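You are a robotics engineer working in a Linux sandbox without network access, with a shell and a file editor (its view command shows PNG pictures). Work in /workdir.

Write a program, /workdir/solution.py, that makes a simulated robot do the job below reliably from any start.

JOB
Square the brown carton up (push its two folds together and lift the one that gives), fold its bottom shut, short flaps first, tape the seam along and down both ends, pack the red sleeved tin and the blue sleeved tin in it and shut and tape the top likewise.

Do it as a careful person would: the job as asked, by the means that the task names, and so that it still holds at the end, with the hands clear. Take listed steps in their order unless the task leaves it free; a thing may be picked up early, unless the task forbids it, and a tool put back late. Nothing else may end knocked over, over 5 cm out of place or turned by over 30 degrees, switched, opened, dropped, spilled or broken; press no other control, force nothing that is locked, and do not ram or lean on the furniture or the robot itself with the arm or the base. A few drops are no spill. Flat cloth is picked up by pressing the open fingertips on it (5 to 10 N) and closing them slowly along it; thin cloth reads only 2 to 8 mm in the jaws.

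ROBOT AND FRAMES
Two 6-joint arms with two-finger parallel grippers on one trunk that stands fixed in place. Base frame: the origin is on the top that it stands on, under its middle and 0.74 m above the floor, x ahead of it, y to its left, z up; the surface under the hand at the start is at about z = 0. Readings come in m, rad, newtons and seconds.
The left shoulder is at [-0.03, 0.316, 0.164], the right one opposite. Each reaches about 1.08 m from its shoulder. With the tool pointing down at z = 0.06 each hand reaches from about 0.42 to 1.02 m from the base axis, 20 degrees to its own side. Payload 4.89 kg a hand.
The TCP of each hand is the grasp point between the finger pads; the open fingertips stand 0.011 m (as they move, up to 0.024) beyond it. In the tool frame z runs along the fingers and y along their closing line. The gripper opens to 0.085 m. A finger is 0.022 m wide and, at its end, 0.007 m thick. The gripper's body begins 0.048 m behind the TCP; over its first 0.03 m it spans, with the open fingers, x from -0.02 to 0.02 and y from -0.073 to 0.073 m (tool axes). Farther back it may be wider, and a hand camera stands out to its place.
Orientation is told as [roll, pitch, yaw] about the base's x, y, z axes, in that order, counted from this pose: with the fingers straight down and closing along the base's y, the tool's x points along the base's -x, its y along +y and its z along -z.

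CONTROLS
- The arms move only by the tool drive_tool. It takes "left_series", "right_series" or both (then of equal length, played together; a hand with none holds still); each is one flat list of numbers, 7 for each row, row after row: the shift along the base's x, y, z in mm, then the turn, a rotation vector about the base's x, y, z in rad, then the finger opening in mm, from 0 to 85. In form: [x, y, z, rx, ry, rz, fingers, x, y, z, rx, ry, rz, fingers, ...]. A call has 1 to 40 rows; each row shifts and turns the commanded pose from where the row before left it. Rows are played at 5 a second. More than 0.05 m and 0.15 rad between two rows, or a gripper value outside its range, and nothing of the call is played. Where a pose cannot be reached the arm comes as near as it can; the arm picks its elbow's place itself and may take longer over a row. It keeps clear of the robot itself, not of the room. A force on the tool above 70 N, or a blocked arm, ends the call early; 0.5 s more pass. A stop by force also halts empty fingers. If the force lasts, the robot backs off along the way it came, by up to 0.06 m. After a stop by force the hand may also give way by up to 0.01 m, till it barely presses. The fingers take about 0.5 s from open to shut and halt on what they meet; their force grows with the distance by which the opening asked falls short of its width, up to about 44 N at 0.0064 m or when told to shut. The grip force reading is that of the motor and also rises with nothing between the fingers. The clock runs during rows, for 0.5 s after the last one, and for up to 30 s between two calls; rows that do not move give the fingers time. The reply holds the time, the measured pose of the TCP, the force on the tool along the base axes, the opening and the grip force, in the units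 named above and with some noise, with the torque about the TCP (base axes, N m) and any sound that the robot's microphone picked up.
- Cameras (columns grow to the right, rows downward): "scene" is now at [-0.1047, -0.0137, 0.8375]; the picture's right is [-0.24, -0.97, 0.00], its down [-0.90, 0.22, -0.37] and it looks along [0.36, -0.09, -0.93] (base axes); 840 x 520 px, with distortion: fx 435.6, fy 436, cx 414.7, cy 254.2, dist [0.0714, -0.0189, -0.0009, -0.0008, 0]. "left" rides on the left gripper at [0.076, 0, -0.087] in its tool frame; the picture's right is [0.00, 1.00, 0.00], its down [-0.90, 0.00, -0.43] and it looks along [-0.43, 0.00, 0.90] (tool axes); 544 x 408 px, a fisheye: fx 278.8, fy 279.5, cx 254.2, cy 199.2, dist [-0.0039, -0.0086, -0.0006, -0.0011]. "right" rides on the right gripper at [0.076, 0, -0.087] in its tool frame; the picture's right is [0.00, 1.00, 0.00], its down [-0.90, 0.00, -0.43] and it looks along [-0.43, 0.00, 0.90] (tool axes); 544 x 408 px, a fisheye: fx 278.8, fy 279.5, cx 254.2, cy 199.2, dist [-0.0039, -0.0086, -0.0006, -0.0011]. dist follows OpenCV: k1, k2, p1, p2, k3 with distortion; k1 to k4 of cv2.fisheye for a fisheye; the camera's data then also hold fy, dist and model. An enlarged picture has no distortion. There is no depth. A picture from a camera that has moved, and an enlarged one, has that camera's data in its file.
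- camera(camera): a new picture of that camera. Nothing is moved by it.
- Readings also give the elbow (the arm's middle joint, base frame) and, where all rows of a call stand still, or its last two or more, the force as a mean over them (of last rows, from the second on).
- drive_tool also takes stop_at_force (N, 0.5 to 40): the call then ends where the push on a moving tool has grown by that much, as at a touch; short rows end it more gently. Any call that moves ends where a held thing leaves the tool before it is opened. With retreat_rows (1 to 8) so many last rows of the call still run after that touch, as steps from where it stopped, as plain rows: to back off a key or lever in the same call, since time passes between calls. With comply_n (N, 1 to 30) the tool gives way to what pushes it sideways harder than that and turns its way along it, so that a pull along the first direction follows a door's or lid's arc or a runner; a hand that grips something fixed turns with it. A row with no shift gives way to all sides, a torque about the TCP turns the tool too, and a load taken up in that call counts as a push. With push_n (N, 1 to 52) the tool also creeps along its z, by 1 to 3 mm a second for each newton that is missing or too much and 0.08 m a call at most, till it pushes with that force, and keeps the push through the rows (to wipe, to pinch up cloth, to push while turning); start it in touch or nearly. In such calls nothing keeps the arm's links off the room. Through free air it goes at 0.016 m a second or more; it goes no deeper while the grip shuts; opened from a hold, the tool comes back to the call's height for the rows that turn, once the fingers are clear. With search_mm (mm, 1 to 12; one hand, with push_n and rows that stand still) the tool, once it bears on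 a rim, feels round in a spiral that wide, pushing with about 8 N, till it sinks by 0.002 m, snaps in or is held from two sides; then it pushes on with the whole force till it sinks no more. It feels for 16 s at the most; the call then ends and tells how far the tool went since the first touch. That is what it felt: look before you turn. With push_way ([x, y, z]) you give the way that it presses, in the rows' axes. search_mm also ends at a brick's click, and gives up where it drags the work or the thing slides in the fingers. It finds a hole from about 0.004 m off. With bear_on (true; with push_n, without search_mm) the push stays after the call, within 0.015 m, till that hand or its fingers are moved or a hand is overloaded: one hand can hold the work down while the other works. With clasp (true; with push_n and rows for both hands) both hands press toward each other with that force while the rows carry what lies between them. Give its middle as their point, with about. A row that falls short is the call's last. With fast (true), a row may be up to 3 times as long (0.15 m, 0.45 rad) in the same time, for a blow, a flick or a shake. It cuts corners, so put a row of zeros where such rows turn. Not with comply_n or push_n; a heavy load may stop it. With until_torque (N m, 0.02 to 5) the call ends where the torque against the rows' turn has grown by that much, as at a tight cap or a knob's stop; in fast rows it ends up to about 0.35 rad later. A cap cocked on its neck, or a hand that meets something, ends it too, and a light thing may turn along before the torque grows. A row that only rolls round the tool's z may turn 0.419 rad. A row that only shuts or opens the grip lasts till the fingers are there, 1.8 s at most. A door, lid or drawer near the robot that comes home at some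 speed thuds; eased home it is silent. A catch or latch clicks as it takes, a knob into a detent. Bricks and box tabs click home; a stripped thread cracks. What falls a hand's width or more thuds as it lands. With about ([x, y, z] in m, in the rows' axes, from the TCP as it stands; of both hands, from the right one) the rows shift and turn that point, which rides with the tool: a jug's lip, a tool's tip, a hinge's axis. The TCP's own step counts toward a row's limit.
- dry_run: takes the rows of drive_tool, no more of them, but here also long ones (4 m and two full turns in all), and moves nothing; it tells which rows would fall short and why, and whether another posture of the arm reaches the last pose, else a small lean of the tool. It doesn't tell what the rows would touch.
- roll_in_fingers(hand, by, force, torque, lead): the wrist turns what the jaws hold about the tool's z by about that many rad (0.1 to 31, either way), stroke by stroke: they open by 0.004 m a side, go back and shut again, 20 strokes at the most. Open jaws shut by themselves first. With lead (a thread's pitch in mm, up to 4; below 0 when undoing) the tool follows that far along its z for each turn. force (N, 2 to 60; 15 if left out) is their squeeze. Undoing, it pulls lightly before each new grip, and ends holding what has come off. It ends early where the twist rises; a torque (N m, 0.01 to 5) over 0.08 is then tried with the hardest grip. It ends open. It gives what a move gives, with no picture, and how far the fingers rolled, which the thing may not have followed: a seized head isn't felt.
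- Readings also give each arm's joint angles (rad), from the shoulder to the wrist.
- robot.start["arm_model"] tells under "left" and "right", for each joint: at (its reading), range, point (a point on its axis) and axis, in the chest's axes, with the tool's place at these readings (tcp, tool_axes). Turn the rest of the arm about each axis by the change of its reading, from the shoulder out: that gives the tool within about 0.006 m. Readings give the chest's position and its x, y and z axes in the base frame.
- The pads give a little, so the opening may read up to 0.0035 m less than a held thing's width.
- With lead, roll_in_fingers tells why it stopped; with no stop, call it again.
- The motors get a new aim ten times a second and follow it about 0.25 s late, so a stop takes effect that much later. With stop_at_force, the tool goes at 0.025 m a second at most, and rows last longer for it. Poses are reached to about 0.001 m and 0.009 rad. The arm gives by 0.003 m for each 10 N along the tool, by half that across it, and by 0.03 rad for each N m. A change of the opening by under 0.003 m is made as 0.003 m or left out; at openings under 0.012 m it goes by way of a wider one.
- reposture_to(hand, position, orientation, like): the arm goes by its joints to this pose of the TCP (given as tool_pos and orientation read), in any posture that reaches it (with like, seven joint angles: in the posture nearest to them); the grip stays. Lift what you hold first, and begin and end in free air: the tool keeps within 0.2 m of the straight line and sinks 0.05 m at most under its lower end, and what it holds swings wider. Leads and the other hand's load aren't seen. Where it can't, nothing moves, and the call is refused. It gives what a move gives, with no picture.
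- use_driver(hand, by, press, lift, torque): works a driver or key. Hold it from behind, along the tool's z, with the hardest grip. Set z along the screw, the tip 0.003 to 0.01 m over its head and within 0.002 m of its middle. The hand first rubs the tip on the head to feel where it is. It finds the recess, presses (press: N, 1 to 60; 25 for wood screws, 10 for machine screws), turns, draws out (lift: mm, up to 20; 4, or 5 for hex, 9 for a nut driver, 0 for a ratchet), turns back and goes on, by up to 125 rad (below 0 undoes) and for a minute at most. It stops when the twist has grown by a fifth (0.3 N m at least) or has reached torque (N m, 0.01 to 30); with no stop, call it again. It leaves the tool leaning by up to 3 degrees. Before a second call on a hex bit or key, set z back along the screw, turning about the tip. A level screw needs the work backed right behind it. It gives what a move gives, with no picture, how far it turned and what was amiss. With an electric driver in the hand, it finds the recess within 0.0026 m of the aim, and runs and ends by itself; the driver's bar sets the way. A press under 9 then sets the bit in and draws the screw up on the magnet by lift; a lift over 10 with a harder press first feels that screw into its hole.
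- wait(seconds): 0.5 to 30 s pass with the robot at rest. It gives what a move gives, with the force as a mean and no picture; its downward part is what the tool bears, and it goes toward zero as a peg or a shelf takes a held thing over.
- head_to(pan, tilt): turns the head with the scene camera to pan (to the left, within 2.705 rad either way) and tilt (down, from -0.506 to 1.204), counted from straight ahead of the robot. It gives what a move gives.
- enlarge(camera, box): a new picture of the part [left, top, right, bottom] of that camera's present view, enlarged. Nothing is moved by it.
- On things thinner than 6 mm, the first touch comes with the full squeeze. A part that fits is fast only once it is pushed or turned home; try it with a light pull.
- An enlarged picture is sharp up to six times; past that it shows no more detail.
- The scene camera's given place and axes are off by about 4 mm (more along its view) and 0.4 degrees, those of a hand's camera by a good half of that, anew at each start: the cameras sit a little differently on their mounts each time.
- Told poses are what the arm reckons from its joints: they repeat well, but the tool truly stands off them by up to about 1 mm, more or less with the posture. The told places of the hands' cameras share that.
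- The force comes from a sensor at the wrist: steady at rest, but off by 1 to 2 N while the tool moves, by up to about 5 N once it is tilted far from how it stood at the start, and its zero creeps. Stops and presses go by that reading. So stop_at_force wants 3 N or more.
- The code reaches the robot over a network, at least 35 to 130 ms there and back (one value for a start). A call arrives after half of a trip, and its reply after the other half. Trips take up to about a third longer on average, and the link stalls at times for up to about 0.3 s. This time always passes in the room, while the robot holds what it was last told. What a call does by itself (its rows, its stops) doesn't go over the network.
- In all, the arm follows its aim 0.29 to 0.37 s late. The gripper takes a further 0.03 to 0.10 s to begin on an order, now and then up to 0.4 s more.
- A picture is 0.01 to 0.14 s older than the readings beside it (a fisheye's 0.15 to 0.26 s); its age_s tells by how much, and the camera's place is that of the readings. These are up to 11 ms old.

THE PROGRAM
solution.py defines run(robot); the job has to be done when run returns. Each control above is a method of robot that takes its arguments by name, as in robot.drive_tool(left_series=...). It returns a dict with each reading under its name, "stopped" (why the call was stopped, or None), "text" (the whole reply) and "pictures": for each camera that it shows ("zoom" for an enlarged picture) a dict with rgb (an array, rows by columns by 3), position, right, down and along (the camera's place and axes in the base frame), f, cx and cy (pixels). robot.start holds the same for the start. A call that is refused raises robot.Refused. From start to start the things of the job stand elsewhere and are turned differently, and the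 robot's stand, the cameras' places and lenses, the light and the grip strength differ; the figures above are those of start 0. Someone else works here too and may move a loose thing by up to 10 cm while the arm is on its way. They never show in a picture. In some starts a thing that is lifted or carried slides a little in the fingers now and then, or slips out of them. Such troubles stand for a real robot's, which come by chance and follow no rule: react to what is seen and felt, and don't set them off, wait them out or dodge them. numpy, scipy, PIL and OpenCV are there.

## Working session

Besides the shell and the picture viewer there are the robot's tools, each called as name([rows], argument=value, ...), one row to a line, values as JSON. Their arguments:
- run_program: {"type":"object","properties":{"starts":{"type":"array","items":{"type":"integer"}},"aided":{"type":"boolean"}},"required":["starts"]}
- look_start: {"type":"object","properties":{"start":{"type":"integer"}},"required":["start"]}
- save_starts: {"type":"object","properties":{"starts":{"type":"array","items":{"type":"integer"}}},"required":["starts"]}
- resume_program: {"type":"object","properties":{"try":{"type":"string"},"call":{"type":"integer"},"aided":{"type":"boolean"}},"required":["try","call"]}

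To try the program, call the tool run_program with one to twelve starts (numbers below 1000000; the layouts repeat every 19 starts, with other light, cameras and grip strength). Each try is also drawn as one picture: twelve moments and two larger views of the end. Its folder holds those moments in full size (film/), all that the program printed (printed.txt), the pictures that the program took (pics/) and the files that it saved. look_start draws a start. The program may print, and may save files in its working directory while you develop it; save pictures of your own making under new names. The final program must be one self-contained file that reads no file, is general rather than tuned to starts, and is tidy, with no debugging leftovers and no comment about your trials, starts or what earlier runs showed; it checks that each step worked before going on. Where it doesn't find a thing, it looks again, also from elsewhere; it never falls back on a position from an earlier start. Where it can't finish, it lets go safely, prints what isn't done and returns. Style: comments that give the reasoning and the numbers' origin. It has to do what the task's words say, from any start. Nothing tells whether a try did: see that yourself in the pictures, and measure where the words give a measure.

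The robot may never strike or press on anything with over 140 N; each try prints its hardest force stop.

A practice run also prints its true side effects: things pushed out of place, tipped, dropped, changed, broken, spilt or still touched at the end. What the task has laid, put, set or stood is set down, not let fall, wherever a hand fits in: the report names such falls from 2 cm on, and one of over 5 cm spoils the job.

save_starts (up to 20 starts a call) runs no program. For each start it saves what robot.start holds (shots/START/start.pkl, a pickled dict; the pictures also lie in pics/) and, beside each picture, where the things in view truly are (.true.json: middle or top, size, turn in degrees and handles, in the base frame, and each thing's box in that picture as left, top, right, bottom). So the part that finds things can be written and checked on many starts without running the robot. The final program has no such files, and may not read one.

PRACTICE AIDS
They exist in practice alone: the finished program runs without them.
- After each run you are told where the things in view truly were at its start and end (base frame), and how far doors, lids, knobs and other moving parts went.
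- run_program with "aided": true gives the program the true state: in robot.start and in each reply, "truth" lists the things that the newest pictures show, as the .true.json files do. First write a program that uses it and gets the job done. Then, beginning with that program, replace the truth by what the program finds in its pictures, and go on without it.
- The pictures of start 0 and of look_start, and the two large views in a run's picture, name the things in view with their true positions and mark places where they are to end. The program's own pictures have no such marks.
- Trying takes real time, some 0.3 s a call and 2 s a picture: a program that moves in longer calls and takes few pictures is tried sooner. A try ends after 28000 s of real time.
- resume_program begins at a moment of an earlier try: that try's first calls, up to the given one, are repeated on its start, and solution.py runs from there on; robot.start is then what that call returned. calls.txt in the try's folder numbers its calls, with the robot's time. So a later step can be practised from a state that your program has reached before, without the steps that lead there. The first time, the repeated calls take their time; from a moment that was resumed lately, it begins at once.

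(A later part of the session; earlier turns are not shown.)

```bash
cd /workdir; sed -n 1,520p src/e_job.py
```

```text
# ------------------------------------------------------------------------------------------ plans

def tin_grip(lean, camera, at=0):
    """The tool in a tin's frame: across it and leant along it. The pads bear on its rim alone, so they reach well below that."""
    return pose([at, 0, 2 * TIN[2] - 0.01], leaning(X, lean, camera * X))


def gun_grip(lean, camera, at):
    """The tool in the gun's frame: across the handle, leant towards the nose."""
    return pose([at, HANDLE_LINE, 0.032], leaning(X, lean, camera * X))


# The gun's handle lies too near the right arm's base for an upright hand, so that hand leans over the
# roll, the farther back the more it leans. For taping the left hand comes from behind the handle.
FETCH_GRIPS = [gun_grip(lean, camera, at) for lean, at in ((22, -0.054), (30, -0.058), (12, -0.05), (0, -0.045), (40, -0.07))
               for camera in (1, -1)]
TAPING_GRIP = gun_grip(-44, 1, -0.05)
PACKING_GRIPS = [tin_grip(10 * end, end, -0.015 * end) for end in (1, -1)]   # one grip, from either end
TIN_GRIPS = [tin_grip(lean, camera, 0.025 * lean / 45) for lean in (0, 15, -15, 30, -30, 45, -45) for camera in (1, -1)]
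HIGH_GRIPS = [raised(grip, 0.014) for grip in TIN_GRIPS]   # for a tin that has fallen among other things
JAWS = {"gun": 0.05, **{name: OPEN for name in TINS}}   # the opening with which the hand comes
APPROACH = 0.08   # a grip is lined up from this far back, where the hand's camera sees the thing whole

LEG = 0.05        # how far the tape goes down each end wall, as the leaflet draws it
START_TILT, END_TILT, CUT_TILT = 5, 50, 36


def reaching(place, grip):
    """The tool lined up before a grip, at it, and lifted."""
    return [drawn_back(place @ grip, APPROACH), place @ grip, raised(place @ grip, 0.05)]


def gun_pose(along, height, tilt):
    """In the box's ground frame, the gun with its roller's middle there, its handle tilted ahead of upright."""
    nose, roll_side = -Z * cos(tilt) - X * sin(tilt), Z * sin(tilt) - X * cos(tilt)
    return placed(ROLLER, np.array([along, 0, height]), np.column_stack([nose, roll_side, np.cross(nose, roll_side)]))


def taping_outline(box, grip):
    """The tool's main poses in taping: five while a hand holds ahead of it, then five with that hand behind."""
    top = box.top()
    wall, over = OUTER[0] + ROLLER_RADIUS, top + ROLLER_RADIUS
    return [box.ground() @ gun_pose(*where) @ grip for where in (
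        (-wall - 0.03, top - LEG, START_TILT), (-wall, top - LEG, START_TILT), (-wall, top - 0.03, START_TILT),
        (-wall, over, START_TILT), (-0.07, over, START_TILT + 5), (0.06, over, 40), (wall, over, END_TILT),
        (wall, top - LEG, END_TILT), (wall, top - LEG, CUT_TILT), (wall + 0.03, top - LEG, CUT_TILT))]


def fold_edge(flat, lean, side, along, height):
    """A half open hand beside a fold, touching it with the fingertips' inner edges only.

    Flat finger faces would pinch both layers of card and lock the fold.
    """
    rotation = leaning(side * X, lean, side * X)
    return flat @ touching(np.array([along, 0, height]), rotation, 0.05, -side * X)


def fixed_fold_hand(flat, gap, height=0.004, lean=10):
    return fold_edge(flat, lean, -1, FIXED_FOLD - gap, height)


def giving_fold_hand(flat, angle, gap, lift):
    """The hand at the fold that gives, when the narrow wall under it stands at this angle."""
    return fold_edge(flat, 15, 1, INNER[0] + 2 * INNER[1] * cos(angle) + gap, CARD + 2 * INNER[1] * sin(angle) + lift)


def lying_box(flat):
    return Box(flat @ pose(0 * Z, turn(X, -90)))


def flap_hand(ground, hinge, outward, rotation, angle, radius=0.055):
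    """Shut fingertips on the outside of a flap that is folded in by this angle."""
    push = -outward * cos(angle) - Z * sin(angle)
    point = hinge + (Z * cos(angle) - outward * sin(angle)) * radius - push * CARD
    return ground @ touching(point, rotation, SHUT, push)


def corner_grips(*ends):
    """In a long flap's frame, pinches on its corners, leant so far that the gripper's links stay beyond the box's end."""
    return [pose([end * (INNER[0] - 0.012), CARD / 2, 0.05], leaning(end * X, lean, camera * X))
            for end, lean, camera in product(ends, (62, 55, 70), (1, -1))]


def least_room(*moves):
    return min(move.room for move in moves)


def is_at(place, site):
    """Near enough for the moves that were planned for a site to have room still."""
    return is_near(place, site, 0.008, 3.5)


def shift_to(box, axis, goal):
    """The shift over the table (x, y, yaw) that lines a box's own axis up with that of a pose."""
    return np.array([*(goal - box.frame)[:2, 3], wrapped(heading(goal[:3, :3] @ axis) - heading(box.frame[:3, :3] @ axis), 180)])


def half_way(box, site):
    return pose((site - box.frame)[:3, 3] / 2) @ box.frame


def upside_down(site, shut=()):
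    return Box(site @ pose(0 * Z, turn(X, 180)), shut)


def swept(*moves):
    """All balls of the arms and of what they move, along these moves."""
    return np.vstack([part.reshape(-1, 4) for move in moves for part in (move.balls, move.moved)])


class Planner:
    """Chooses places on the table and the hands' moves. Nothing here moves the robot."""

    def __init__(self, cell):
        self.cell = cell
        self.left, self.right = cell.arms

    @contextmanager
    def supposing(self, without=(), **blocks):
        """For a while, reckon with these blocks too, and without those named."""
        kept = self.cell.blocks
        self.cell.blocks = {name: part for name, part in {**kept, **blocks}.items() if name not in without}
        try:
            yield
        finally:
            self.cell.blocks = kept

    def floor_room(self, frames, balls, skip=()):
        """For each pose, the least room of these balls, laid out from it."""
        return self.cell.room_at(laid_out(frames, balls), skip).min(-1)

    def moving(self, move, frames, balls, name):
        """Count the room of the thing that a move takes through these poses toward the move's room."""
        room = self.floor_room(frames, balls, [name])
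        move.moved, move.room = laid_out(frames, balls), min(move.room, room[np.argmax(room > 0):].min())   # it may start in touch
        if move.room <= 0 or room.min() < min(room[0] - 0.003, 0):
            raise Trouble(f"no room to move the {name}")

    @staticmethod
    def best(candidates, moves_of, what, count=25):
        """The first candidate whose moves have room enough, else the roomiest of the first so many; and its moves."""
        found = []
        for candidate in candidates[:count]:
            with suppress(Trouble):
                found.append((candidate, moves_of(candidate)))
                if least_room(*found[-1][1]) > ENOUGH:
                    break
        if not found:
            raise Trouble(f"no room {what}")
        return max(found, key=lambda result: least_room(*result[1]))

    # ---- places

    def carrying(self, arms, name, place, grips, spots):
        """The move that takes a loose thing to one of the spots by one of the grips, earlier ones by preference."""
        return self.cell.choose_arm(arms, [Move(reaching(place, grip) + reaching(spot, grip), (spot, grip)) for spot in spots for grip in grips], JAWS[name], name)

    def parking(self, name, spots, grips, reserved):
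        """Those spots for a loose thing from which the left hand can take it, the best first, and their rooms.

        The thing had better be clear of the `reserved` balls, though the arms may find other moves.
        """
        balls = BALLS[name]
        room = self.floor_room(spots, balls, [name])
        spots, room = spots[room > 0.008], room[room > 0.008]
        clear = (map_value(map_of(reserved), apply(spots, balls[:, :3])) - balls[:, 3]).min(-1) + 0.01
        merit = np.minimum(room, PLENTY) + np.minimum(clear, PLENTY) - np.linspace(0, 0.006, len(spots))
        order = np.argsort(-merit)[:1000]
        moves = [Move(reaching(spot, grip)) for spot in spots[order] for grip in grips]
        handy = self.cell.rate(self.left, moves, JAWS[name], work=name).reshape(-1, len(grips)).max(1)
        ranks = [k for k in np.argsort(-merit[order] - 2 * np.minimum(handy, PLENTY)) if handy[k] > 0.004]
        return spots[order][ranks], np.minimum(handy, np.minimum(room, clear)[order])[ranks]

    def tin_spots(self, name, place, site, reserved):
        """Where a tin can wait until it is packed; none if it can stay."""
        spots = [on_table(*spot) for spot in product(sweep(-0.04, 0.56, 0.012), sweep(-0.2, 0.35, 0.012), (0, 45, 90, 135))]
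        spots.sort(key=lambda spot: norm(spot[:3, 3] - place[:3, 3]))
        with self.supposing(without=["carton"], box=Box(site, (-1,)).solid()):
            if any(self.parking(name, place[None], PACKING_GRIPS, reserved)[1] > ENOUGH):
                return []
            spots = self.parking(name, np.array(spots), PACKING_GRIPS, reserved)[0]
        if not len(spots):
            raise Trouble(f"no free spot for the {name}")
        return [spot @ on_table(0, 0, yaw) for spot in spots[:12] for yaw in (0, 180)]

    def handing_over(self, site, home, reserved):
        """The right hand's move that lays the gun where the left hand can take it by its taping grip."""
        spots = np.array([on_table(*spot) for spot in product(sweep(0.18, 0.44, 0.02), sweep(-0.6, -0.2, 0.02), range(105, 300, 15))])
        with self.supposing(box=upside_down(site).roofed()):
            spots, rooms = self.parking("gun", spots, [TAPING_GRIP], reserved)
            spots, rooms = spots[rooms > 0][:150], rooms[rooms > 0][:150]
            moves = [Move(reaching(home, fetch) + reaching(spot, fetch), spot) for spot in spots for fetch in FETCH_GRIPS]
            rooms = np.minimum(self.cell.rate(self.right, moves, JAWS["gun"], work="gun"), np.repeat(rooms, len(FETCH_GRIPS)))
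        if not (rooms > 0).any():
            raise Trouble("no spot to pass the gun from hand to hand")
        move = moves[self.cell.merit(rooms).argmax()]
        move.room, move.moved = rooms[moves.index(move)], laid_out(move.way, GUN_BALLS)
        return move

    def taping_site(self, gun):
        """Where the box is to stand, and all moves made there.

        The seam has to lie about diagonal, so that the left arm has the gun at its own side.
        """
        sites = np.array([on_table(*site) for site in product(sweep(0.26, 0.365, 0.015), sweep(-0.2, 0.01, 0.015), (45, 35, 55))])
        free = self.floor_room(sites, footprint(-0.125, 0.125, OUTER[1]))
        sites, free = sites[free > 0.01], free[free > 0.01]
        moves = [Move(taping_outline(upside_down(site), TAPING_GRIP) + taping_outline(Box(site, (-1,)), TAPING_GRIP)) for site in sites]
        with self.supposing(without=["gun"]):
            room = np.minimum(self.cell.rate(self.left, moves, HANDLE_WIDTH, load_of("gun", TAPING_GRIP)), free)
        cost = [0.03 * norm((table_place(site) - [0.29, 0, 45]) * [1, 0.7, 0.003]) for site in sites]
        order = np.argsort(cost - np.minimum(room, PLENTY))

        def moves_of(site):
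            with self.supposing(without=["gun"]):
                moves = self.closing(upside_down(site)) + self.closing(Box(site, (-1,)))
            return moves + [self.handing_over(site, gun, swept(*moves))]

        return self.best(sites[order[room[order] > 0]], moves_of, "to tape the box")

    def turning_site(self, site):
        """Where the box is to be turned over and which way round, and the moves from the taping site and back."""
        places = [on_table(*place) for place in product(sweep(0.21, 0.33, 0.03), sweep(-0.2, 0.04, 0.04), (25, 5))]
        places = sorted(np.array(places)[self.floor_room(places, footprint(-0.14, 0.14, OUTER[1])) > 0.015], key=lambda place: apart(place, site)[0])

        def moves_of(candidate):
            place, sense = candidate
            first = self.rolling(upside_down(place, (-1,)), Y, sense, place)
            second = self.rolling(Box(first[0].way, (-1,)), Y, sense, place)
            return [*first, *second, *self.rolling(upside_down(site, (-1,)), Y, 0, place), self.steering(Box(second[0].way, (-1,)), site)]

        return self.best(list(product([site, *places], (1, -1))), moves_of, "to turn the box over", 150)

    def squaring_sites(self):
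        sites = [on_table(*site) for site in product(sweep(0.18, 0.33, 0.015), sweep(-0.24, 0.14, 0.02), (-90, -83, -76, -68, -60, -100))]
        return np.array(sites)[self.floor_room(sites, CARTON_POINTS, ["mounts"]) > 0.005]

    def squaring_site(self, flat, taping_site, others=()):
        """Whether the flat carton is to stay or lie at another site, how far it is to slide as it opens, and the moves up to the taping site."""
        candidates = list(product([flat, *others], (0, 0.04, -0.04, 0.08, -0.08, -0.12)))
        pairs = [self.squaring(*candidate) for candidate in candidates]
        with self.supposing(carton=[(np.array([giving.way for _, giving in pairs]), UPPER_WALL)]):
            room = np.min([self.cell.rate(arm, moves, 0.05, work="carton") for arm, moves in zip(self.cell.arms, zip(*pairs))], 0)
        ends = np.array([site @ pose(X * slide) for site, slide in candidates])
        leaning_over = footprint(FIXED_FOLD - CLUTTER_HEIGHT, INNER[0], FLAT_HALF_WIDTH)   # what it covers when it is folded past square
        room = np.min([room, self.floor_room(ends, leaning_over, ["mounts", "carton"]),
                       self.floor_room([site for site, _ in candidates], CARTON_POINTS, ["mounts", "carton"]) + 0.003], 0)
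        # Best of all it stays where it is, and ends near the taping site.
        cost = [0.3 * norm(end[:3, 3] - taping_site[:3, 3]) + 0.1 * abs(slide) + 0.04 * (site is not flat)
                + 0.1 * norm(site[:3, 3] - flat[:3, 3]) for end, (site, slide) in zip(ends, candidates)]
        order = np.argsort(cost - 6 * np.minimum(room, PLENTY))

        def moves_of(k):
            box = lying_box(ends[k])
            with self.supposing(without=["carton"]):
                fixed, giving = self.together(*pairs[k])
                rolls = self.rolling(box, X, -1, half_way(box, taping_site))
                fixed.moved = laid_out([blend(flat, candidates[k][0], share) for share in (0.5, 1)] + [ends[k]], CARTON_POINTS)
                return [fixed, giving, *rolls, self.steering(Box(rolls[0].way), taping_site)]

        chosen, moves = self.best(order[room[order] > 0], moves_of, "to square the carton", 100)
        return candidates[chosen], moves

    # ---- moves

    def closing(self, box):
        """All moves that pack the standing box, if it has a bottom, and shut its upper end."""
        moves = [*self.taping(box), *self.short_folding(box), *self.long_folding(box)]
        return moves + [self.packing(box, corner) for corner in (1, -1) if box.shut]

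    @staticmethod
    def squaring(flat, slide, first=2):
        """The outlines of both hands' moves in squaring from this angle on, the carton sliding lengthwise between them."""
< truncated lines 274-280 >
...ose(2 * INNER[1] * (X * cos(angle) + Z * sin(angle))) for frame, angle in stations])

    def together(self, fixed, giving):
        """Rate the two moves of squaring. The upper wall rises to the height of the arms' shoulders."""
        with self.supposing(without=["box"], carton=[(np.array(giving.way), UPPER_WALL)]):
            self.cell.choose(self.right, [giving], 0.05, work="carton")   # the left hand leaves when the walls are upright
            return self.cell.choose(self.left, [fixed], 0.05, work="carton", beside=giving.balls[:6]), giving

    @staticmethod
    def floor_way(place, goal, room_at):
        """Corners (x, y, yaw) of a way over the table; room_at gives the room at each of a list of poses."""
        start, end = table_place(place), table_place(goal)
        end[2] = start[2] + wrapped(end[2] - start[2])
        return find_path(lambda places: room_at([on_table(*place) for place in places]), start, end, np.array([0.05, 0.05, 15]), 0.012)

    def sliding(self, place, grip, goal):
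        """The right hand's poses that slide the gun over the table; none if things are in the way."""
        def room_at(places):
            arm_room = self.cell.rate(self.right, [Move([place @ grip]) for place in places], HANDLE_WIDTH, work="gun")
            return np.minimum(arm_room, self.floor_room(places, GUN_BALLS, ["gun"]))

        with suppress(Trouble):
            corners = self.floor_way(place, goal, room_at)
            return [on_table(*place) @ grip for a, b in zip(corners, corners[1:]) for place in np.linspace(a, b, 9)[1:]]

    def dragging(self, flat, site):
        """One hand's move that slides the flat carton under two fingertips."""
        corners, way = self.floor_way(flat, site, lambda places: self.floor_room(places, CARTON_POINTS, ["carton", "mounts"])), [flat]
        for a, b in zip(corners, corners[1:]):
            # The fingertips turn it only while it also slides, by 0.4 m a radian; in a tight turn they go round in circles.
            circles = max(0, int(np.ceil((0.4 * np.radians(abs(b - a)[2]) - norm((b - a)[:2])) / (2 * np.pi * 0.01))))
            for share in np.linspace(0, 1, max(5, 6 * circles)):
                angle = 360 * circles * share
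                way.append(on_table(*a + (b - a) * share + 0.01 * (circles > 0) * (X * cos(angle) + Y * sin(angle))))
        way.append(site)

        holds = [touching(np.array([at, 0, 0.011]), leaning(X, lean, camera * X), OPEN, -Z)
                 for at in (0.04, 0, 0.09) for lean in (0, -15, 15, -30, 30) for camera in (1, -1)]
        return self.drawing("carton", way, holds, OPEN)

    def freeing(self, name, place):
        """One hand's move that slides a cornered tin under its shut fingertips to where it can be gripped."""
        steps = [(far * cos(angle), far * sin(angle), 0) for far in (0.05, 0.08, 0.12) for angle in range(0, 360, 30)]
        holds = [touching(LOOSE_HEIGHT * Z, turn(Z, yaw) @ leaning(X, lean, camera * X), SHUT, -Z)
                 for lean in (15, 30, 45) for yaw in range(0, 360, 45) for camera in (1, -1)]

        def moves_of(goal):
            way = [blend(place, goal, share) for share in sweep(0, 1, 0.125)]
            self.carrying(self.cell.arms, name, goal, TIN_GRIPS, [goal])
            move = self.drawing(name, way, holds, SHUT)
            self.moving(move, way, TIN_BALLS, name)
            return [move]

        goals = shifted(place, np.array(steps))
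        return self.best(goals[self.floor_room(goals, TIN_BALLS, [name]) > 0.005], moves_of, f"to get at the {name}", 36)[1][0]

    def drawing(self, name, way, holds, opening):
        """The move that presses on a thing by one of the holds and takes it along a way."""
        moves = [Move([raised(way[0] @ hold, 0.06), *[place @ hold for place in way], raised(way[-1] @ hold, 0.06)], way[-1]) for hold in holds]
        return self.cell.choose_arm(self.cell.arms, moves, opening, name)

    def rolling(self, box, axis, sense, goal):
        """Both hands' moves that roll the clasped box a quarter turn about its own x or y axis.

        One hand's two fingertips turn it, the other's shut tips are the pivot. `sense` is 1, -1, or 0
        for no roll; meanwhile that axis goes over the table to line up with that of the pose `goal`.
        """
        # A box that is only shifted can be taken higher up, by steeper hands.
        middle, cones = (box.frame[:3, 3], (56, 48, 64)) if sense else (box.frame[:3, 3] + Z * 0.025, (64, 72, 78))
        half, about = OUTER @ axis, box.frame[:3, :3] @ axis
        leftward = about * np.sign(about[1])
        # The box is lifted, turned and set down. It may lag behind the hand, so it never sinks while it turns.
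        shares = np.array([0, *sweep(0, 1, 1 / 12), 1])
        unrolled = shifted(box.frame, shares[:, None] * shift_to(box, axis, goal))
        frames = np.array([frame @ pose(0 * Z, turn(axis, 90 * sense * share)) for frame, share in zip(unrolled, shares)])
        frames[:, 2, 3] -= [box.lowest(frame) for frame in frames]
        frames[1:-1, 2, 3] = np.maximum.accumulate(frames[1:-1, 2, 3]) + 0.012
        unrolled[:, 2, 3] = frames[:, 2, 3]

        def clasping(outward, cone, swing, opening):
            rotation = axes(-outward * cos(cone) - turn(leftward, swing) @ Z * sin(cone), outward)
            tool = touching(middle + outward * (half - 0.002), rotation, opening, -outward)   # 2 mm each make 5 N
            steps = (frames if opening else unrolled) @ inverse(box.frame)
            near, far = ([raised(step @ pose(outward * gap) @ tool, lift) for step in steps[[0, -1]]] for gap, lift in ((0.02, 0), (0.04, 0.02)))
            return Move([far[0], near[0], *steps @ tool, near[1], far[1]], frames[-1])

        pairs = []
        for turner in self.cell.arms:
            choices = []
            for arm, outward in ((self.left, leftward), (self.right, -leftward)):
                if arm is turner:   # it swings through a quarter turn, so it starts 45 degrees back
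                    opening, swings = 0.06, np.array([0, 15, -15, 30, -30]) - 45 * sense * np.sign(about[1])
                else:
                    opening, swings = SHUT, (0, 25, -25, 50, -50)
                choices += [[clasping(outward, cone, swing, opening) for cone in cones for swing in swings], opening]
            with self.supposing(box=carried(box.solid(), frames[np.pad(range(len(frames)), 2, "edge")] @ inverse(box.frame))), suppress(Trouble):
                pairs.append(self.cell.choose_pair(*choices, "box"))
        if not pairs:
            raise Trouble("the arms have no room to roll the box")
        pair = pairs[self.cell.merit(np.array([least_room(*pair) for pair in pairs])).argmax()]
        self.moving(pair[0], frames, box.points(), "box")
        return pair

    def steering(self, box, site):
        """One hand's move that slides the standing box to a site, holding it by an upper long flap."""
        ground, grips, folded = box.ground(), [], max(box.folded[2:]) > 20
        way, opening = [blend(ground, site, share) for share in sweep(0, 1, 0.25)], 0.03 if folded else 0.04
        rim = [pose([0, CARD / 2, FLAP - 0.012], leaning(X, lean, camera * X)) for lean in (0, 15, -15, 30, -30) for camera in (1, -1)]
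        for crease, angle in map(box.long_flap, (1, -1)):
            grips += [inverse(ground) @ crease @ pose(0 * Z, turn(X, angle)) @ grip for grip in (corner_grips(1, -1) if folded else rim)]

        def moves_of(arm):
            moves = [Move([drawn_back(ground @ grip, 0.06), *[place @ grip for place in way], drawn_back(site @ grip, 0.06)]) for grip in grips]
            return [self.cell.choose(arm, moves, opening, work="box")]

        with self.supposing(box=carried(box.blocks(), [ground, *way, site] @ inverse(ground))):
            move, = self.best(self.cell.arms, moves_of, "to take the box by a flap")[1]
        self.moving(move, way, footprint(-OUTER[0], OUTER[0], OUTER[1]), "box")
        return move

    def short_folding(self, box):
        """Both hands' moves that fold a short flap each, so that their pushes cancel."""
        ground, top = box.ground(), box.top()

        def moves(outward):
            hinge, found = outward * INNER[0] + Z * (top - 2 * CARD), []
            for lean, aside, camera in product((20, 10, 30), (0, 10, -10), (1, -1)):
                rotation = turn(X, aside) @ leaning(outward, lean, camera * outward)
                poses = [flap_hand(ground, hinge, outward, rotation, angle) for angle in (-20, *sweep(0, 120, 10), 90, 50)]
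                found.append(Move([raised(poses[0], 0.05), *poses, raised(poses[-1], 0.06)]))
            return found

        with self.supposing(box=box.body(*[([0, side * INNER[1], top], [INNER[0], CARD, FLAP]) for side in (1, -1)])):
            return self.cell.choose_pair(moves(X), SHUT, moves(-X), SHUT, "box")

    def long_folding(self, box):
        """The moves that turn one long flap by its corner, hold the short ones down meanwhile, and shut each long one."""
        ground, top = box.ground(), box.top()

        def shutting(outward):
            hinge, found = outward * INNER[1] + Z * (top - CARD), []
            for lean, aside, camera in product((35, 25, 45), (0, 20, -20), (outward, -outward, X, -X)):
                rotation = turn(Y, aside) @ leaning(outward, lean, camera)
                poses = [flap_hand(ground, hinge, outward, rotation, angle) for angle in (-20, *sweep(-5, 93, 10), 60, 30)]
                found.append(Move([pose(ground[:3, :3] @ outward * 0.03 + Z * 0.03) @ poses[0], *poses, raised(poses[-1], 0.06)]))
            return found

        (crease, folded), pinches = box.long_flap(1), []
        for grip in corner_grips(1):
            poses = [crease @ pose(0 * Z, turn(X, angle)) @ grip for angle in (*np.linspace(folded, 48, 7), 32, 18)]
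            pinches.append(Move([drawn_back(poses[0], 0.06), *poses, drawn_back(poses[-1], 0.06)]))
        holds = [ground @ touching(np.array([0, -0.03, top - 2 * CARD]), leaning(-Y, lean, camera * Y), OPEN, -Z)
                 for lean, camera in product((0, 5), (-1, 1))]
        with self.supposing(box=box.body(*[([0, side * INNER[1], top], [INNER[0], CARD, FLAP]) for side in (1, -1)])):
            pinch, hold = self.cell.choose_pair(pinches, 0.03, [Move([raised(hold, 0.11), hold]) for hold in holds], OPEN, "box")
        with self.supposing(box=box.body()):
            right = self.cell.choose(self.right, shutting(-Y), SHUT, work="box", beside=pinch.balls[-4:])
            return pinch, hold, right, self.cell.choose(self.left, shutting(Y), SHUT, work="box", beside=right.balls[-4:])

    def taping(self, box, grip=TAPING_GRIP):
        """The outline of the left hand's move with the gun, and the right hand's holds ahead of it and behind it."""
        def holds(places, yaws):
            """The open hand across the seam, a fingertip on each long flap."""
            tools = [box.ground() @ touching(np.array([at, 0, box.top()]), turn(Z, yaw) @ leaning(X, lean, camera * X), 0.065, -Z)
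                     for at, yaw, lean, camera in product(places, yaws, (40, 25, 55, 10), (1, -1))]
            return [Move([raised(tool, 0.07), tool]) for tool in tools]

        with self.supposing(without=["gun"], box=box.body()):
            taper = self.cell.choose(self.left, [Move(taping_outline(box, grip))], HANDLE_WIDTH, load_of("gun", grip), "box")
            ahead = self.cell.choose(self.right, holds((0.05, 0.07, 0.03), (-20, -35, 0, -50)), 0.065, work="box", beside=taper.balls[:5])
            behind = self.cell.choose(self.right, holds((-0.075, -0.06), (180, 165, 195, 150, 210)), 0.065, work="box", beside=taper.balls[5:])
        return taper, ahead, behind

    def peeking(self, box):
        """A move of the left hand to where its camera sees the box's far end wall."""
        moves = [Move([box.ground() @ pose([out, 0, box.top() + up], leaning(X, lean, camera * X))])
                 for out, up, lean, camera in product((0.19, 0.16), (0.04, 0.08), (45, 30, 15), (1, -1))]
        return self.cell.choose(self.left, moves, self.left.opening)

    def packing(self, box, corner):
        """The left hand's move that lays a tin lengthwise in one of two opposite corners, and then pushes it to the wall.

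        The knuckles are nearly as wide as the box, so the hand goes in along its middle and then swings
        about them. Two fingers do not fit beside two tins, so the tins lie staggered and are held near
        their outer ends.
        """
        ground = box.ground() @ on_table(0, 0, 90 + 90 * corner)
        tool, rim = pose(Z * 2 * CARD) @ PACKING_GRIPS[0], box.top() - CARD + FLAP
        knuckles = drawn_back(tool, 0.095)[:3, 3]
        poses = [ground @ pose([-out, 0, height]) @ placed(knuckles, knuckles, turn(X, swing)) @ tool for out, swing, height in (
            (0.02, 0, rim + 0.02), (0.02, 0, 0.066), (0.035, 9, 0.062), (0.035, 9, 0.003), (0.02, -11, 0.074), (0.02, -11, 0.014), (0.02, 5.5, 0.014))]
        with self.supposing(box=box.walls()):
            return self.cell.choose(self.left, [Move(poses)], 2 * TIN[1], work="box")


# -------------------------------------------------------------------------------------------- job

TRIES = 6   # for each action of a step


class Job:
    """The steps of the job, and where the things are believed to be."""

    def __init__(self, robot):
        self.cell = Cell(robot)
        self.eyes, self.plan = Eyes(self.cell), Planner(self.cell)
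        self.left, self.right = self.cell.arms
        self.places = {}       # of the things that lie on the table
        self.parked = {}       # where the tins are out of the way
        self.held = {}         # for a hand's side: the name of what it holds, its grip, and where that lay
        self.packed = set()
        self.box = None        # once the carton has been opened
        self.shapes = []       # what else may have become of the box since it was last seen
        self.squaring_site = self.rolling_site = self.taping_site = self.turning_site = self.sense = None
        self.gun_spot = self.gun_home = self.reserved = None
        self.gun_stays = False

    # ---- keeping track

    def set_place(self, name, place):
        self.places[name] = place
        self.cell.blocks[name] = blocks_of(name, place)

    def forget(self, name):
        self.places.pop(name, None)
        self.cell.blocks.pop(name, None)

    def set_box(self, box, *shapes):
        self.box, self.shapes = box, list(shapes)
        self.cell.blocks["box"] = box.blocks() if box else []

    @staticmethod
    def holds(arm, name):
        return WIDTHS[name][0] < arm.width < WIDTHS[name][1]

    def missing(self):
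        return [name for name in BALLS if name not in self.places and name not in self.packed]

    def look_around(self):
        """Take the arms out of the way and see where everything is now."""
        if set(self.missing()) & set(TINS) and self.box and self.box.upper_end == 1:
```

```bash
cd /workdir; sed -n 521,1030p src/e_job.py
```

```text
            self.cell.travel(self.left, self.plan.packing(self.box, 1).poses[0], OPEN)
            self.packed |= self.eyes.tins_in(self.box, self.left)
        picture = self.eyes.look()
        if self.box and "carton" in self.places:   # has it opened?
            box, score = find_box(picture, [self.box, *self.shapes], self.cell.clutter)
            if score > BOX_FOUND + 0.05 and box.angle > 15:
                self.forget("carton")
            self.set_box(None if "carton" in self.places else box)
        lost = self.missing()
        for name in sorted(self.places, key=lambda name: name != "gun"):
            place, score = find_again(picture, name, self.places)
            if score > FOUND:   # else it is hidden, and a hand's camera will check before it is taken
                self.set_place(name, self.eyes.flat_carton(place) if name == "carton" else place)
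            elif name == "carton":
                lost.append(name)
        if self.box:
            self.look_at_box(picture)
        for name, place in self.eyes.find_things(lost, self.places)[0].items() if lost else ():
            self.set_place(name, place)

    def look_at_box(self, picture):
        box, close_up = self.eyes.box(picture, [self.box, *self.shapes])
        self.set_box(box)
        if box.flat_ends != box.shut and shows_tape(close_up, box, -1, 0):
            with suppress(Trouble):   # without room for a look at the far wall, the rest has to do
                self.cell.begin(self.plan.peeking(box))
                if not shows_tape(self.eyes.hand_picture(self.left), box, 1):
                    return
            self.set_box(Box(box.frame, box.flat_ends))

    def check_in_place(self):
        """Look past the arms whether someone has moved the carton while they were on their way."""
        picture = self.eyes.glance()
        if self.box:
            box, score = find_box(picture, [self.box, *self.shapes], self.cell.clutter)
            if score > BOX_FOUND + 0.05 and not is_near(box.frame, self.box.frame, 0.012, 6):
                self.set_box(box, *self.shapes)
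                raise Trouble("the box is not where it was")
        else:
            place, score = find_again(picture, "carton", self.places)
            if score > FOUND and not is_near(place, self.places["carton"], 0.012, 4):
                self.set_place("carton", place)
                raise Trouble("the carton is not where it was")

    def let_go(self):
        """After a mishap: free the hands, and set down what one of them still holds."""
        cell = self.cell
        for arm in cell.arms:
            arm.aim = arm.tool
            if arm.side not in self.held or not self.holds(arm, self.held[arm.side][0]):
                self.open(arm, min(arm.width + 0.016, OPEN))
        with suppress(Trouble):
            self.check_in_place()
        cell.withdraw()
        for arm in [arm for arm in cell.arms if arm.side in self.held]:
            name, grip, origin = self.held[arm.side]
            spots = shifted(origin, np.array(sorted(product(sweep(-0.12, 0.12, 0.02), sweep(-0.12, 0.12, 0.02), [0]), key=np.linalg.norm)))
            room = np.minimum(self.plan.floor_room(spots, BALLS[name]), cell.rate(arm, [Move(reaching(spot, grip)) for spot in spots], arm.width))
            self.put(arm, spots[np.argmax(room > 0.004)])

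    # ---- loose things

    def pick(self, arm, name, grips):
        """Grip a loose thing by the best of the grips."""
        cell, place = self.cell, self.places[name]
        move = cell.choose(arm, [Move(reaching(place, grip), grip) for grip in grips], JAWS[name], work=name)
        cell.begin(move)
        self.forget(name)   # it has to be searched for unless it shows here
        self.set_place(name, self.eyes.loose_thing(name, {**self.places, name: place}, arm))
        if not is_near(self.places[name], place, 0.02, 12):
            raise Trouble(f"the {name} is not where it was")
        above, tool, _ = reaching(self.places[name], move.way)
        cell.drive({arm: [above, drawn_back(tool, 0.05)]})
        cell.drive({arm: [tool]}, 0.006, guard=12)
        cell.grip(arm, SHUT)
        if not self.holds(arm, name):
            raise Trouble(f"the fingers missed the {name}")
        return move.way

    def lift(self, arm, name, grip):
        self.held[arm.side], arm.load = (name, grip, self.places[name]), load_of(name, grip)
        self.forget(name)
        self.cell.drive({arm: [raised(arm.aim, 0.05)]}, 0.015)

    def open(self, arm, opening):
        self.held.pop(arm.side, None)
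        arm.load = NO_LOAD
        self.cell.grip(arm, opening)

    def leave(self, arm, name, place):
        """Let go of a thing that is on the table, and draw the hand back."""
        self.open(arm, JAWS[name] if name == "gun" else arm.width + 0.016)
        self.set_place(name, place)
        self.cell.drive({arm: [drawn_back(arm.aim, APPROACH)]}, 0.025)

    def put(self, arm, place):
        """Set a held thing down on the table."""
        name, grip, _ = self.held[arm.side]
        self.cell.travel(arm, raised(place @ grip, 0.05))
        self.cell.drive({arm: [raised(place @ grip, 0.025)]}, 0.02)
        self.cell.lower(arm, place @ grip, 15)
        self.leave(arm, name, place)

    def is_parked(self, name):
        return name in self.packed or name in self.parked and is_near(self.places[name], self.parked[name], 0.012, 10)

    def park_tins(self):
        """Move each tin that is in the way, or that the left hand cannot take as it has to for packing."""
        for name in sorted([name for name in TINS if not self.is_parked(name)], key=lambda name: -self.places[name][0, 3]):
            spots = self.plan.tin_spots(name, self.places[name], self.taping_site, self.reserved)
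            if spots and not self.move_tin(name, spots):
                return self.drag(name, self.plan.freeing(name, self.places[name]))
            self.parked[name] = self.places[name]

    def move_tin(self, name, spots):
        """Carry a tin to one of the spots, if a hand has room to grip it."""
        for grips in TIN_GRIPS, HIGH_GRIPS:
            try:
                move = self.plan.carrying(self.cell.arms, name, self.places[name], grips, spots)
            except Trouble:
                continue
            spot, grip = move.way
            self.lift(move.arm, name, self.pick(move.arm, name, [grip]))
            self.put(move.arm, spot)
            return True

    def move_gun(self, spots):
        """The right hand takes the gun to one of the spots. It slides it if it can: lifted flat, the gun pivots in a weak grip."""
        spot, grip = self.plan.carrying([self.right], "gun", self.places["gun"], FETCH_GRIPS, spots).way
        self.pick(self.right, "gun", [grip])
        self.gun_home = self.places["gun"] if self.gun_home is None else self.gun_home
        way = self.plan.sliding(self.places["gun"], grip, spot)
        if way:
            self.cell.drive({self.right: way}, 0.015, 0.08)
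            self.leave(self.right, "gun", spot)
        else:
            self.lift(self.right, "gun", grip)
            self.put(self.right, spot)

    def fetch_gun(self):
        self.move_gun([self.gun_spot])

    def return_gun(self):
        """Lay the gun back, as near to where it lay as the right arm has room."""
        steps = sorted(product((0, 0.015, -0.015), (0, 0.015, -0.015), (0, 10, -10)), key=np.count_nonzero)
        self.move_gun(shifted(self.gun_home, np.array(steps)))

    # ---- making room

    def survey(self):
        for name, place in self.eyes.survey().items():
            self.set_place(name, place)

    def choose_sites(self):
        """Decide where each step is done. The tins are left out of that: they will make way."""
        plan, gun, flat = self.plan, self.places["gun"], self.places["carton"]
        with plan.supposing(without=["carton", *TINS]):
            self.taping_site, taping = plan.taping_site(gun)
            (self.turning_site, self.sense), turning = plan.turning_site(self.taping_site)
            (self.squaring_site, slide), squaring = plan.squaring_site(flat, self.taping_site, plan.squaring_sites())
            if least_room(*squaring) < ENOUGH:   # search more finely round there
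                nearby = shifted(self.squaring_site, np.array(list(product(sweep(-0.012, 0.012, 0.006), sweep(-0.012, 0.012, 0.006), sweep(-4, 4, 2)))))
                (self.squaring_site, slide), squaring = plan.squaring_site(flat, self.taping_site, nearby)
            self.rolling_site = lying_box(self.squaring_site @ pose(X * slide))
            # If it can, the gun stays on its spot between the two tapings. Else it goes back while the box is turned over.
            with suppress(Trouble):
                handing = plan.handing_over(self.taping_site, gun, swept(*taping[:-1], *turning))
                if handing.room > min(ENOUGH, taping[-1].room):
                    self.gun_stays, taping[-1] = True, handing
        self.gun_spot, self.reserved = taping[-1].way, swept(*taping, *turning, *squaring)

    @staticmethod
    def will_do(place, site, moves_of):
        """Whether a place has room for the moves that are to be made there; at the site itself any room has to do."""
        with suppress(Trouble):
            return least_room(*moves_of()) > (0 if is_at(place, site) else 0.006)

    def carton_is_placed(self):
        flat = self.places.get("carton")
        return self.box or self.will_do(flat, self.squaring_site, lambda: self.plan.squaring_site(flat, self.taping_site)[1])

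    def drag_carton(self):
        self.drag("carton", self.plan.dragging(self.places["carton"], self.squaring_site))

    def drag(self, name, move):
        """Press the fingertips on a thing and draw it over the table; rubber holds better on it than wood does."""
        cell, arm, poses = self.cell, move.arm, move.poses
        cell.begin(move)
        self.check_in_place()
        unloaded = arm.force
        cell.lower(arm, raised(poses[1], 0.002), 12)
        cell.press(arm, -Z, 18, 0.0003, unloaded)
        sunk = arm.aim[2, 3] - poses[1][2, 3]
        self.set_place(name, move.way)
        cell.drive({arm: [raised(tool, sunk) for tool in poses[1:-1]]}, 0.012, 0.05, settle=True)
        cell.drive({arm: poses[-1:]}, 0.02)

    def box_is_placed(self, moves_of):
        ground = self.box.ground()
        return is_near(ground, self.taping_site, 0.025, 10) and self.will_do(ground, self.taping_site, lambda: moves_of(self.box))

    def steer(self):
        """Slide the standing box to the taping site, or half way there if no hand has room for all of it."""
        cell, box, goal = self.cell, self.box, self.taping_site
        if box.upper_end in box.flat_ends:   # no flap stands up to take it by
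            return self.clasp(self.plan.rolling(box, Y, 0, goal))
        try:
            move = self.plan.steering(box, goal)
        except Trouble:
            goal = blend(box.ground(), goal, 0.5)
            move = self.plan.steering(box, goal)
        cell.begin(move)
        self.check_in_place()
        self.pinch(move)
        self.set_box(box.but(frame=goal @ inverse(box.ground()) @ box.frame), box)
        cell.play([move], 2, -1, 0.01, 0.06)
        cell.grip(move.arm, 0.02)
        cell.play([move], -1, None, 0.02)

    def pinch(self, move):
        """Go to a move's second pose and grip a flap there; in two steps, so that the box is not jerked."""
        self.cell.play([move], 1, 2, 0.008, guard=6)
        self.cell.grip(move.arm, 0.012)
        self.cell.grip(move.arm, SHUT)
        if not 0.001 < move.arm.width < 0.007:
            raise Trouble("the fingers missed the flap")

    # ---- squaring and turning

    def square(self):
        """Push the folds together, lift the one that gives, and fold it past square so that it stays."""
        cell, left, right = self.cell, self.left, self.right
        flat, first = (self.box.frame @ inverse(lying_box(np.eye(4)).frame), self.box.angle) if self.box else (self.places["carton"], 2)
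        slide = 0 if self.box else self.plan.squaring_site(flat, self.taping_site)[0][1]   # a carton that has stayed half open is finished where it is
        slid = flat @ pose(X * slide)

        def arc(frame, start, end, gap, lift):
            return [giving_fold_hand(frame, angle, gap, lift) for angle in sweep(start, end, 5)]

        fixed, giving = self.plan.together(*self.plan.squaring(flat, slide, first))
        cell.begin(fixed, giving)
        self.check_in_place()
        cell.drive({left: [fixed_fold_hand(flat, 0.012)], right: arc(flat, first, first, 0.012, -0.0007)}, 0.008, guard=15, settle=True)
        unloaded, box = right.force, lying_box(slid)
        self.set_box(box, *[box.but(angle=angle) for angle in range(84, 10, -6)])
        cell.drive({left: [fixed_fold_hand(flat, -0.002)], right: arc(flat, first, first, -0.002, -0.0007)}, 0.002, settle=True)
        if first < 15:   # from about 12 N on, the fold rises with the fingertips
            cell.press(right, -flat[:3, 0], 16, 0.0004, unloaded)
            squeeze = (right.aim - giving_fold_hand(flat, first, 0, -0.0007))[:3, 3] @ flat[:3, 0]
            cell.drive({right: arc(flat, first, 15, squeeze, -0.0007)}, 0.003, settle=True)
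            if (right.force - unloaded) @ flat[:3, 0] < 5:
                raise Trouble("the fingertips slipped off the fold")
        start = np.clip(first, 30, 75)
        cell.drive({right: arc(flat, start, max(start, 60), -0.002, 0.001)}, 0.008)
        cell.drive({left: [fixed_fold_hand(slid, -0.002)], right: [pose((slid - flat)[:3, 3]) @ right.aim]}, 0.008)
        # The left fingers lean out of the rising wall's way; then the right ones, which now sit in the
        # notch of their fold, hold the box down alone.
        cell.drive({left: [fixed_fold_hand(slid, 0.003, 0.0095, 25)], right: arc(slid, max(start, 65), 90, 0, -0.001)}, 0.012)
        cell.drive({right: arc(slid, 90, 90, 0, -0.005)}, 0.002)
        cell.drive({left: [fixed_fold_hand(slid, 0.015, 0.012, 25), *fixed.poses[-2:]]}, 0.015)
        cell.fold_back(left)
        # The creases spring back by about 45 degrees, less the longer they are held.
        cell.drive({right: [giving_fold_hand(slid, angle, 0, -0.004 * (135 - angle) / 45) for angle in sweep(95, 135, 5)]}, 0.01)
        cell.wait(5)
        cell.drive({right: arc(slid, 130, 80, 0, 0.001) + arc(slid, 80, 80, 0.02, 0.04)}, 0.012)

    def roll(self, axis, sense, start, end):
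        """Roll the box a quarter turn, on its way to `end`; if there is more room for that, shift it to `start` first."""
        is_away = (np.abs(shift_to(self.box, axis, start)) > [0.012, 0.012, 5]).any()
        ways = [(sense, end), (0, start)][:1 + is_away]
        self.clasp(self.plan.best(ways, lambda way: self.plan.rolling(self.box, axis, *way), "to clasp the box")[1])

    def clasp(self, pair):
        """Take the box between both hands and carry it through their moves."""
        cell, box = self.cell, self.box
        cell.begin(*pair)
        self.check_in_place()
        cell.play(pair, 1, 2, 0.02, settle=True)
        turner = max(pair, key=lambda move: move.opening)
        arm, pivot = turner.arm, cell.other(turner.arm)
        outward = unit((turner.poses[1] - turner.poses[2])[:3, 3])
        unloaded, untwisted, apart_force = arm.force, arm.torque, arm.force - pivot.force
        cell.play(pair, 2, 3, 0.003, settle=True)
        if (arm.force - pivot.force - apart_force) @ outward / 2 < 1.5:
            raise Trouble("the hands missed the box")
        # On one fingertip alone the box would lag far behind the turn, so the hand tilts until both bear.
        tips, axis, tilts = fingertip(arm.aim[:3, :3], turner.opening, -outward), np.cross(arm.aim[:3, 1], outward), []
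        while len(tilts) < 8 and len(set(tilts)) < 2:
            push = arm.force - unloaded
            tipping = (arm.torque - untwisted - np.cross(arm.aim[:3, :3] @ tips, push)) @ axis
            if abs(tipping) < 0.04 + 0.012 * abs(push @ outward):   # 0.04 N m is the sensor's noise
                break
            tilts.append(0.7 * np.sign(tipping))
            cell.drive({arm: [placed(tips, apply(arm.aim, tips), turn(axis, tilts[-1]) @ arm.aim[:3, :3])]}, settle=True)
        turner.poses = list(turner.poses @ inverse(turner.poses[2]) @ arm.aim)
        self.set_box(box.but(frame=pair[0].way), box)
        for first, last, step in ((3, -3, 0.015), (-3, -1, 0.005), (-1, None, 0.02)):
            cell.play(pair, first, last, step)

    def stand_bottom_up(self):
        self.roll(X, -1, self.rolling_site.frame, half_way(self.rolling_site, self.taping_site))

    def lay_on_end(self):
        self.roll(Y, self.sense * np.sign(self.box.frame[:3, 0] @ self.turning_site[:3, 0]), self.turning_site, self.turning_site)

    def stand_upright(self):
        self.roll(Y, np.sign(self.box.frame[2, 0]), self.turning_site, self.turning_site)

    # ---- flaps

    def fold_short_flaps(self):
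        """Fold the short flaps well past flat; they spring back to about 65 degrees."""
        cell, box, pair = self.cell, self.box, self.plan.short_folding(self.box)
        cell.begin(*pair)
        self.check_in_place()
        cell.play(pair, 1, 2, 0.008, guard=6)
        self.set_box(box.but(folded=(65, 65, 0, 0)), box)
        cell.play(pair, 2, -3, 0.005, guard=20)   # a crease takes less than 10 N
        cell.wait(2)
        cell.play(pair, -3, None, 0.015)

    def fold_long_flaps(self):
        """Fold the long flaps over the short ones; they spring back to about 52 degrees.

        A long flap would jam on the edge of a short one that stands up, so the right hand holds both
        short flaps down until a long one covers them. Its crease takes more force than the table's
        friction holds, so the left hand pinches that flap and turns it, which also keeps the box in place.
        """
        cell, box, left, right = self.cell, self.box, self.left, self.right
        pinch, hold, first, second = self.plan.long_folding(box)
        cell.begin(pinch, hold)
        self.check_in_place()
        self.pinch(pinch)
        cell.drive({right: [raised(hold.poses[1], 0.045)]}, 0.02)
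        cell.lower(right, hold.poses[1], 15)
        self.shapes = [box.but(folded=box.folded[:2] + (52, 52))]
        cell.play([pinch], 2, -3, 0.006, 0.07)
        cell.play([hold], 0, 1, 0.02)
        for move in first, second:
            cell.begin(move, staying=cell.other(move.arm))
            unloaded = move.arm.force
            cell.play([move], 1, 2, 0.02)
            cell.play([move], 2, -3, 0.005, guard=15)
            cell.press(move.arm, -Z, 10, 0.0003, unloaded)
            if move is first:
                cell.play([pinch], -3, -1, 0.006, 0.07)
                cell.grip(left, 0.02)
                cell.play([pinch], -1, None, 0.015)
        cell.play([first, second], -3, None, 0.015)

    # ---- tape

    def tape(self):
        """One strip up the near end wall, along the seam and down the far end wall, cut there."""
        cell, box, left, right = self.cell, self.box, self.left, self.right
        ground, top, spot = box.ground(), box.top(), self.places["gun"]
        wall, over = OUTER[0] + ROLLER_RADIUS, top + ROLLER_RADIUS
        ahead = self.plan.taping(box)[1]
        grip = self.pick(left, "gun", [TAPING_GRIP])
        self.lift(left, "gun", grip)

        def tool(along, height, tilt, push=0 * Z):
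            """The tool pose for the roller there, advanced by as much as arm and grip give under `push`."""
            gun = ground @ gun_pose(along, height, tilt)
            lever, push = apply(gun, ROLLER) - apply(gun, grip[:3, 3]), ground[:3, :3] @ push
            return pose(0.0003 * push + 0.04 * np.cross(np.cross(lever, push), lever)) @ gun @ grip

        def roller():
            return apply(inverse(ground) @ left.tool @ inverse(grip), ROLLER)

        def stroke(way, *stations):
            """Roll through stations (along, height, tilt, force), pressing that way; return the aim's last offset."""
            offset, direction = np.eye(4), ground[:3, :3] @ way
            for *where, force in stations:
                goal = tool(*where, force * way)
                cell.drive({left: [offset @ goal]}, 0.005, settle=True)
                cell.press(left, direction, force, (goal - tool(*where))[:3, 3] @ direction / force, unloaded)
                offset = pose((left.aim - goal)[:3, 3])
            return offset

        def hold_down(move):
            free = right.force
            cell.drive({right: [raised(move.poses[1], -0.004)]}, 0.008, settle=True)
            cell.press(right, -Z, 16, 0.0003, free)

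        cell.begin(ahead)
        self.check_in_place()
        hold_down(ahead)
        cell.travel(left, tool(-wall - 0.04, top - LEG, START_TILT), staying=right)
        grip = self.eyes.grip_on_gun(left, grip)
        self.held["left"] = "gun", grip, spot
        if not is_near(grip, TAPING_GRIP, 0.012, 10):   # farther, and the pads are no longer full on the handle
            raise Trouble("the gun has slid in the fingers")
        behind = self.plan.taping(box, grip)[2]
        cell.drive({left: [tool(-wall - 0.015, top - LEG - 0.002, START_TILT)]}, 0.008, settle=True)
        self.shapes = [box.but(folded=box.folded[:2] + (angle, angle)) for angle in (90, 52)]
        unloaded, cell.heard = left.force, ""
        # The tape takes from 4 N on. The grip bears 0.9 N m, which sets the forces that go with each tilt.
        stroke(X, *[(-wall, top - depth, START_TILT, 5.7) for depth in (LEG + 0.002, 0.03, 0.006)])
        ground = ground @ pose(X * (roller()[0] + wall - 0.002))   # where the wall was felt; the pads gave 2 mm
        cell.drive({left: [tool(-wall + 0.009, over + 0.004, START_TILT), tool(-0.095, over + 0.004, START_TILT)]}, 0.003)
        offset = stroke(-Z, (-0.095, over, START_TILT, 11), (-0.07, over, START_TILT + 5, 11))
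        if "rip" not in cell.heard:
            raise Trouble("no tape is coming off the roll")
        grip = pose(-X * offset[2, 3]) @ grip   # the hand sits that much nearer the nose than it seemed
        cell.play([ahead], 0, 1, 0.02)
        cell.fold_back(right)
        offset = stroke(-Z, (-0.05, over, 16, 11), (-0.02, over, 24, 10), (0.02, over, 32, 9), (0.06, over, 40, 8))
        cell.blocks["box"] = box.body()
        cell.begin(behind, staying=left)
        hold_down(behind)
        # Pushed down on the edge, the roller would wedge there and shove the box, so it goes round it free.
        cell.drive({left: [offset @ tool(0.098, over, END_TILT, -7 * Z), tool(wall - 0.007, over - 0.003, END_TILT),
                           tool(wall + 0.002, over - 0.009, END_TILT), tool(wall + 0.007, top - 0.012, END_TILT)]}, 0.004, settle=True)
        unloaded = left.force   # the sensor's zero has shifted with the tilt
        offset = stroke(-X, (wall, top - 0.012, END_TILT, 3), *[(wall, top - depth, END_TILT, 5.7) for depth in (0.012, 0.03, LEG)])
        for tilt in sweep(46, CUT_TILT, 2):   # standing the gun up brings its blade to the tape
            cell.drive({left: [offset @ tool(wall, top - LEG, tilt, -4.7 * X)]}, 0.005, 0.03)
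            if "snap" in cell.heard:
                break
        cell.drive({left: [tool(wall + 0.03, top - LEG, tilt)]}, 0.008)
        cell.play([behind], 0, 1, 0.02)
        cell.blocks["box"] = box.blocks()
        self.put(left, spot)

    # ---- packing

    def pack(self, name, corner):
        """Lay a tin lengthwise in one half of the box."""
        cell, left = self.cell, self.left
        above, inside, aside, down, *shove = self.plan.packing(self.box, corner).poses
        self.lift(left, name, self.pick(left, name, PACKING_GRIPS))
        cell.travel(left, above)
        self.check_in_place()
        cell.drive({left: [inside, aside]}, 0.008, 0.05, guard=8)
        cell.lower(left, down, 12)
        self.open(left, left.width + 0.008)
        cell.drive({left: [aside]}, 0.015)
        if name == TINS[0]:   # only with this one against the wall is there room for the fingers round the other
            cell.grip(left, SHUT)
            cell.drive({left: shove}, 0.008, 0.04, guard=10)
        cell.drive({left: [inside, above]}, 0.015, 0.08)

    # ---- the whole

    def steps(self):
        """Each step's name and stages. A stage is a test and the action that makes it hold; the last one is the step itself."""
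        tins = (lambda: all(map(self.is_parked, TINS))), self.park_tins
        gun = (lambda: is_near(self.places["gun"], self.gun_spot, 0.015, 10) and self.gun_home is not None), self.fetch_gun
        gun_back = (lambda: is_near(self.places["gun"], self.gun_home, 0.03, 18)), self.return_gun
        gun_aside = (lambda: self.gun_stays and gun[0]() or gun_back[0]()), self.return_gun

        def at_site(name, moves_of, holds, action):
            return name, tins, (partial(self.box_is_placed, moves_of), self.steer), gun, (holds, action)

        def closing(name, end):
            return [at_site(f"fold the {name}'s short flaps", self.plan.closing, lambda: min(self.box.folded[:2]) > 45, self.fold_short_flaps),
                    at_site(f"fold the {name}'s long flaps", self.plan.long_folding, lambda: min(self.box.folded[2:]) > 40, self.fold_long_flaps),
                    at_site(f"tape the {name}", self.plan.taping, lambda: end in self.box.shut, self.tape)]

        def packing(name, corner):
            return at_site(f"pack the {name}", lambda box: [self.plan.packing(box, corner)], lambda: name in self.packed, partial(self.pack, name, corner))

        return [("square the carton", tins, (self.carton_is_placed, self.drag_carton), (lambda: self.box and self.box.angle > 80, self.square)),
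                ("stand it bottom up", tins, (lambda: self.box.upper_end == -1, self.stand_bottom_up)),
                *closing("bottom", -1),
                ("turn the box over", tins, gun_aside, (lambda: self.box.upper_end > -1, self.lay_on_end), (lambda: self.box.upper_end == 1, self.stand_upright)),
                packing("red tin", 1), packing("blue tin", -1),
                *closing("top", 1),
                ("put the tape gun back", gun_back)]

    def accomplish(self, stages):
        """Act on the first stage that does not hold and look at the outcome, until the last one holds.

        A preparation that will not come right is left at that: the step may have room all the same.
        """
        tries = Counter()
        while not stages[-1][0]():
            action = next((action for holds, action in stages if tries[action] < TRIES and not holds()), None)
            if action is None:
                raise Trouble(f"it did not work in {TRIES} tries")
            tries[action] += 1
            self.attempt(action)

    def attempt(self, action):
        """Act and look at the outcome. After a mishap in either, let go and look again."""
        for _ in range(TRIES):
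            try:
                action()
                return self.look_around()
            except (Trouble, self.cell.robot.Refused) as trouble:
                print(f"Letting go and looking again: {trouble}.")
                action = self.let_go
        raise Trouble("the mishaps do not end")


def run(robot):
    job = Job(robot)
    steps = job.steps()
    try:
        job.survey()
        job.choose_sites()
        while steps:
            job.accomplish(steps[0][1:])
            print(f"Done: {steps.pop(0)[0]}.")
    except (Trouble, robot.Refused) as trouble:
        print(f"Giving up: {trouble}. Not done: {', '.join(step[0] for step in steps)}.")
        with suppress(Trouble, robot.Refused):
            job.let_go()
            job.cell.fold_back(*job.cell.arms)
```

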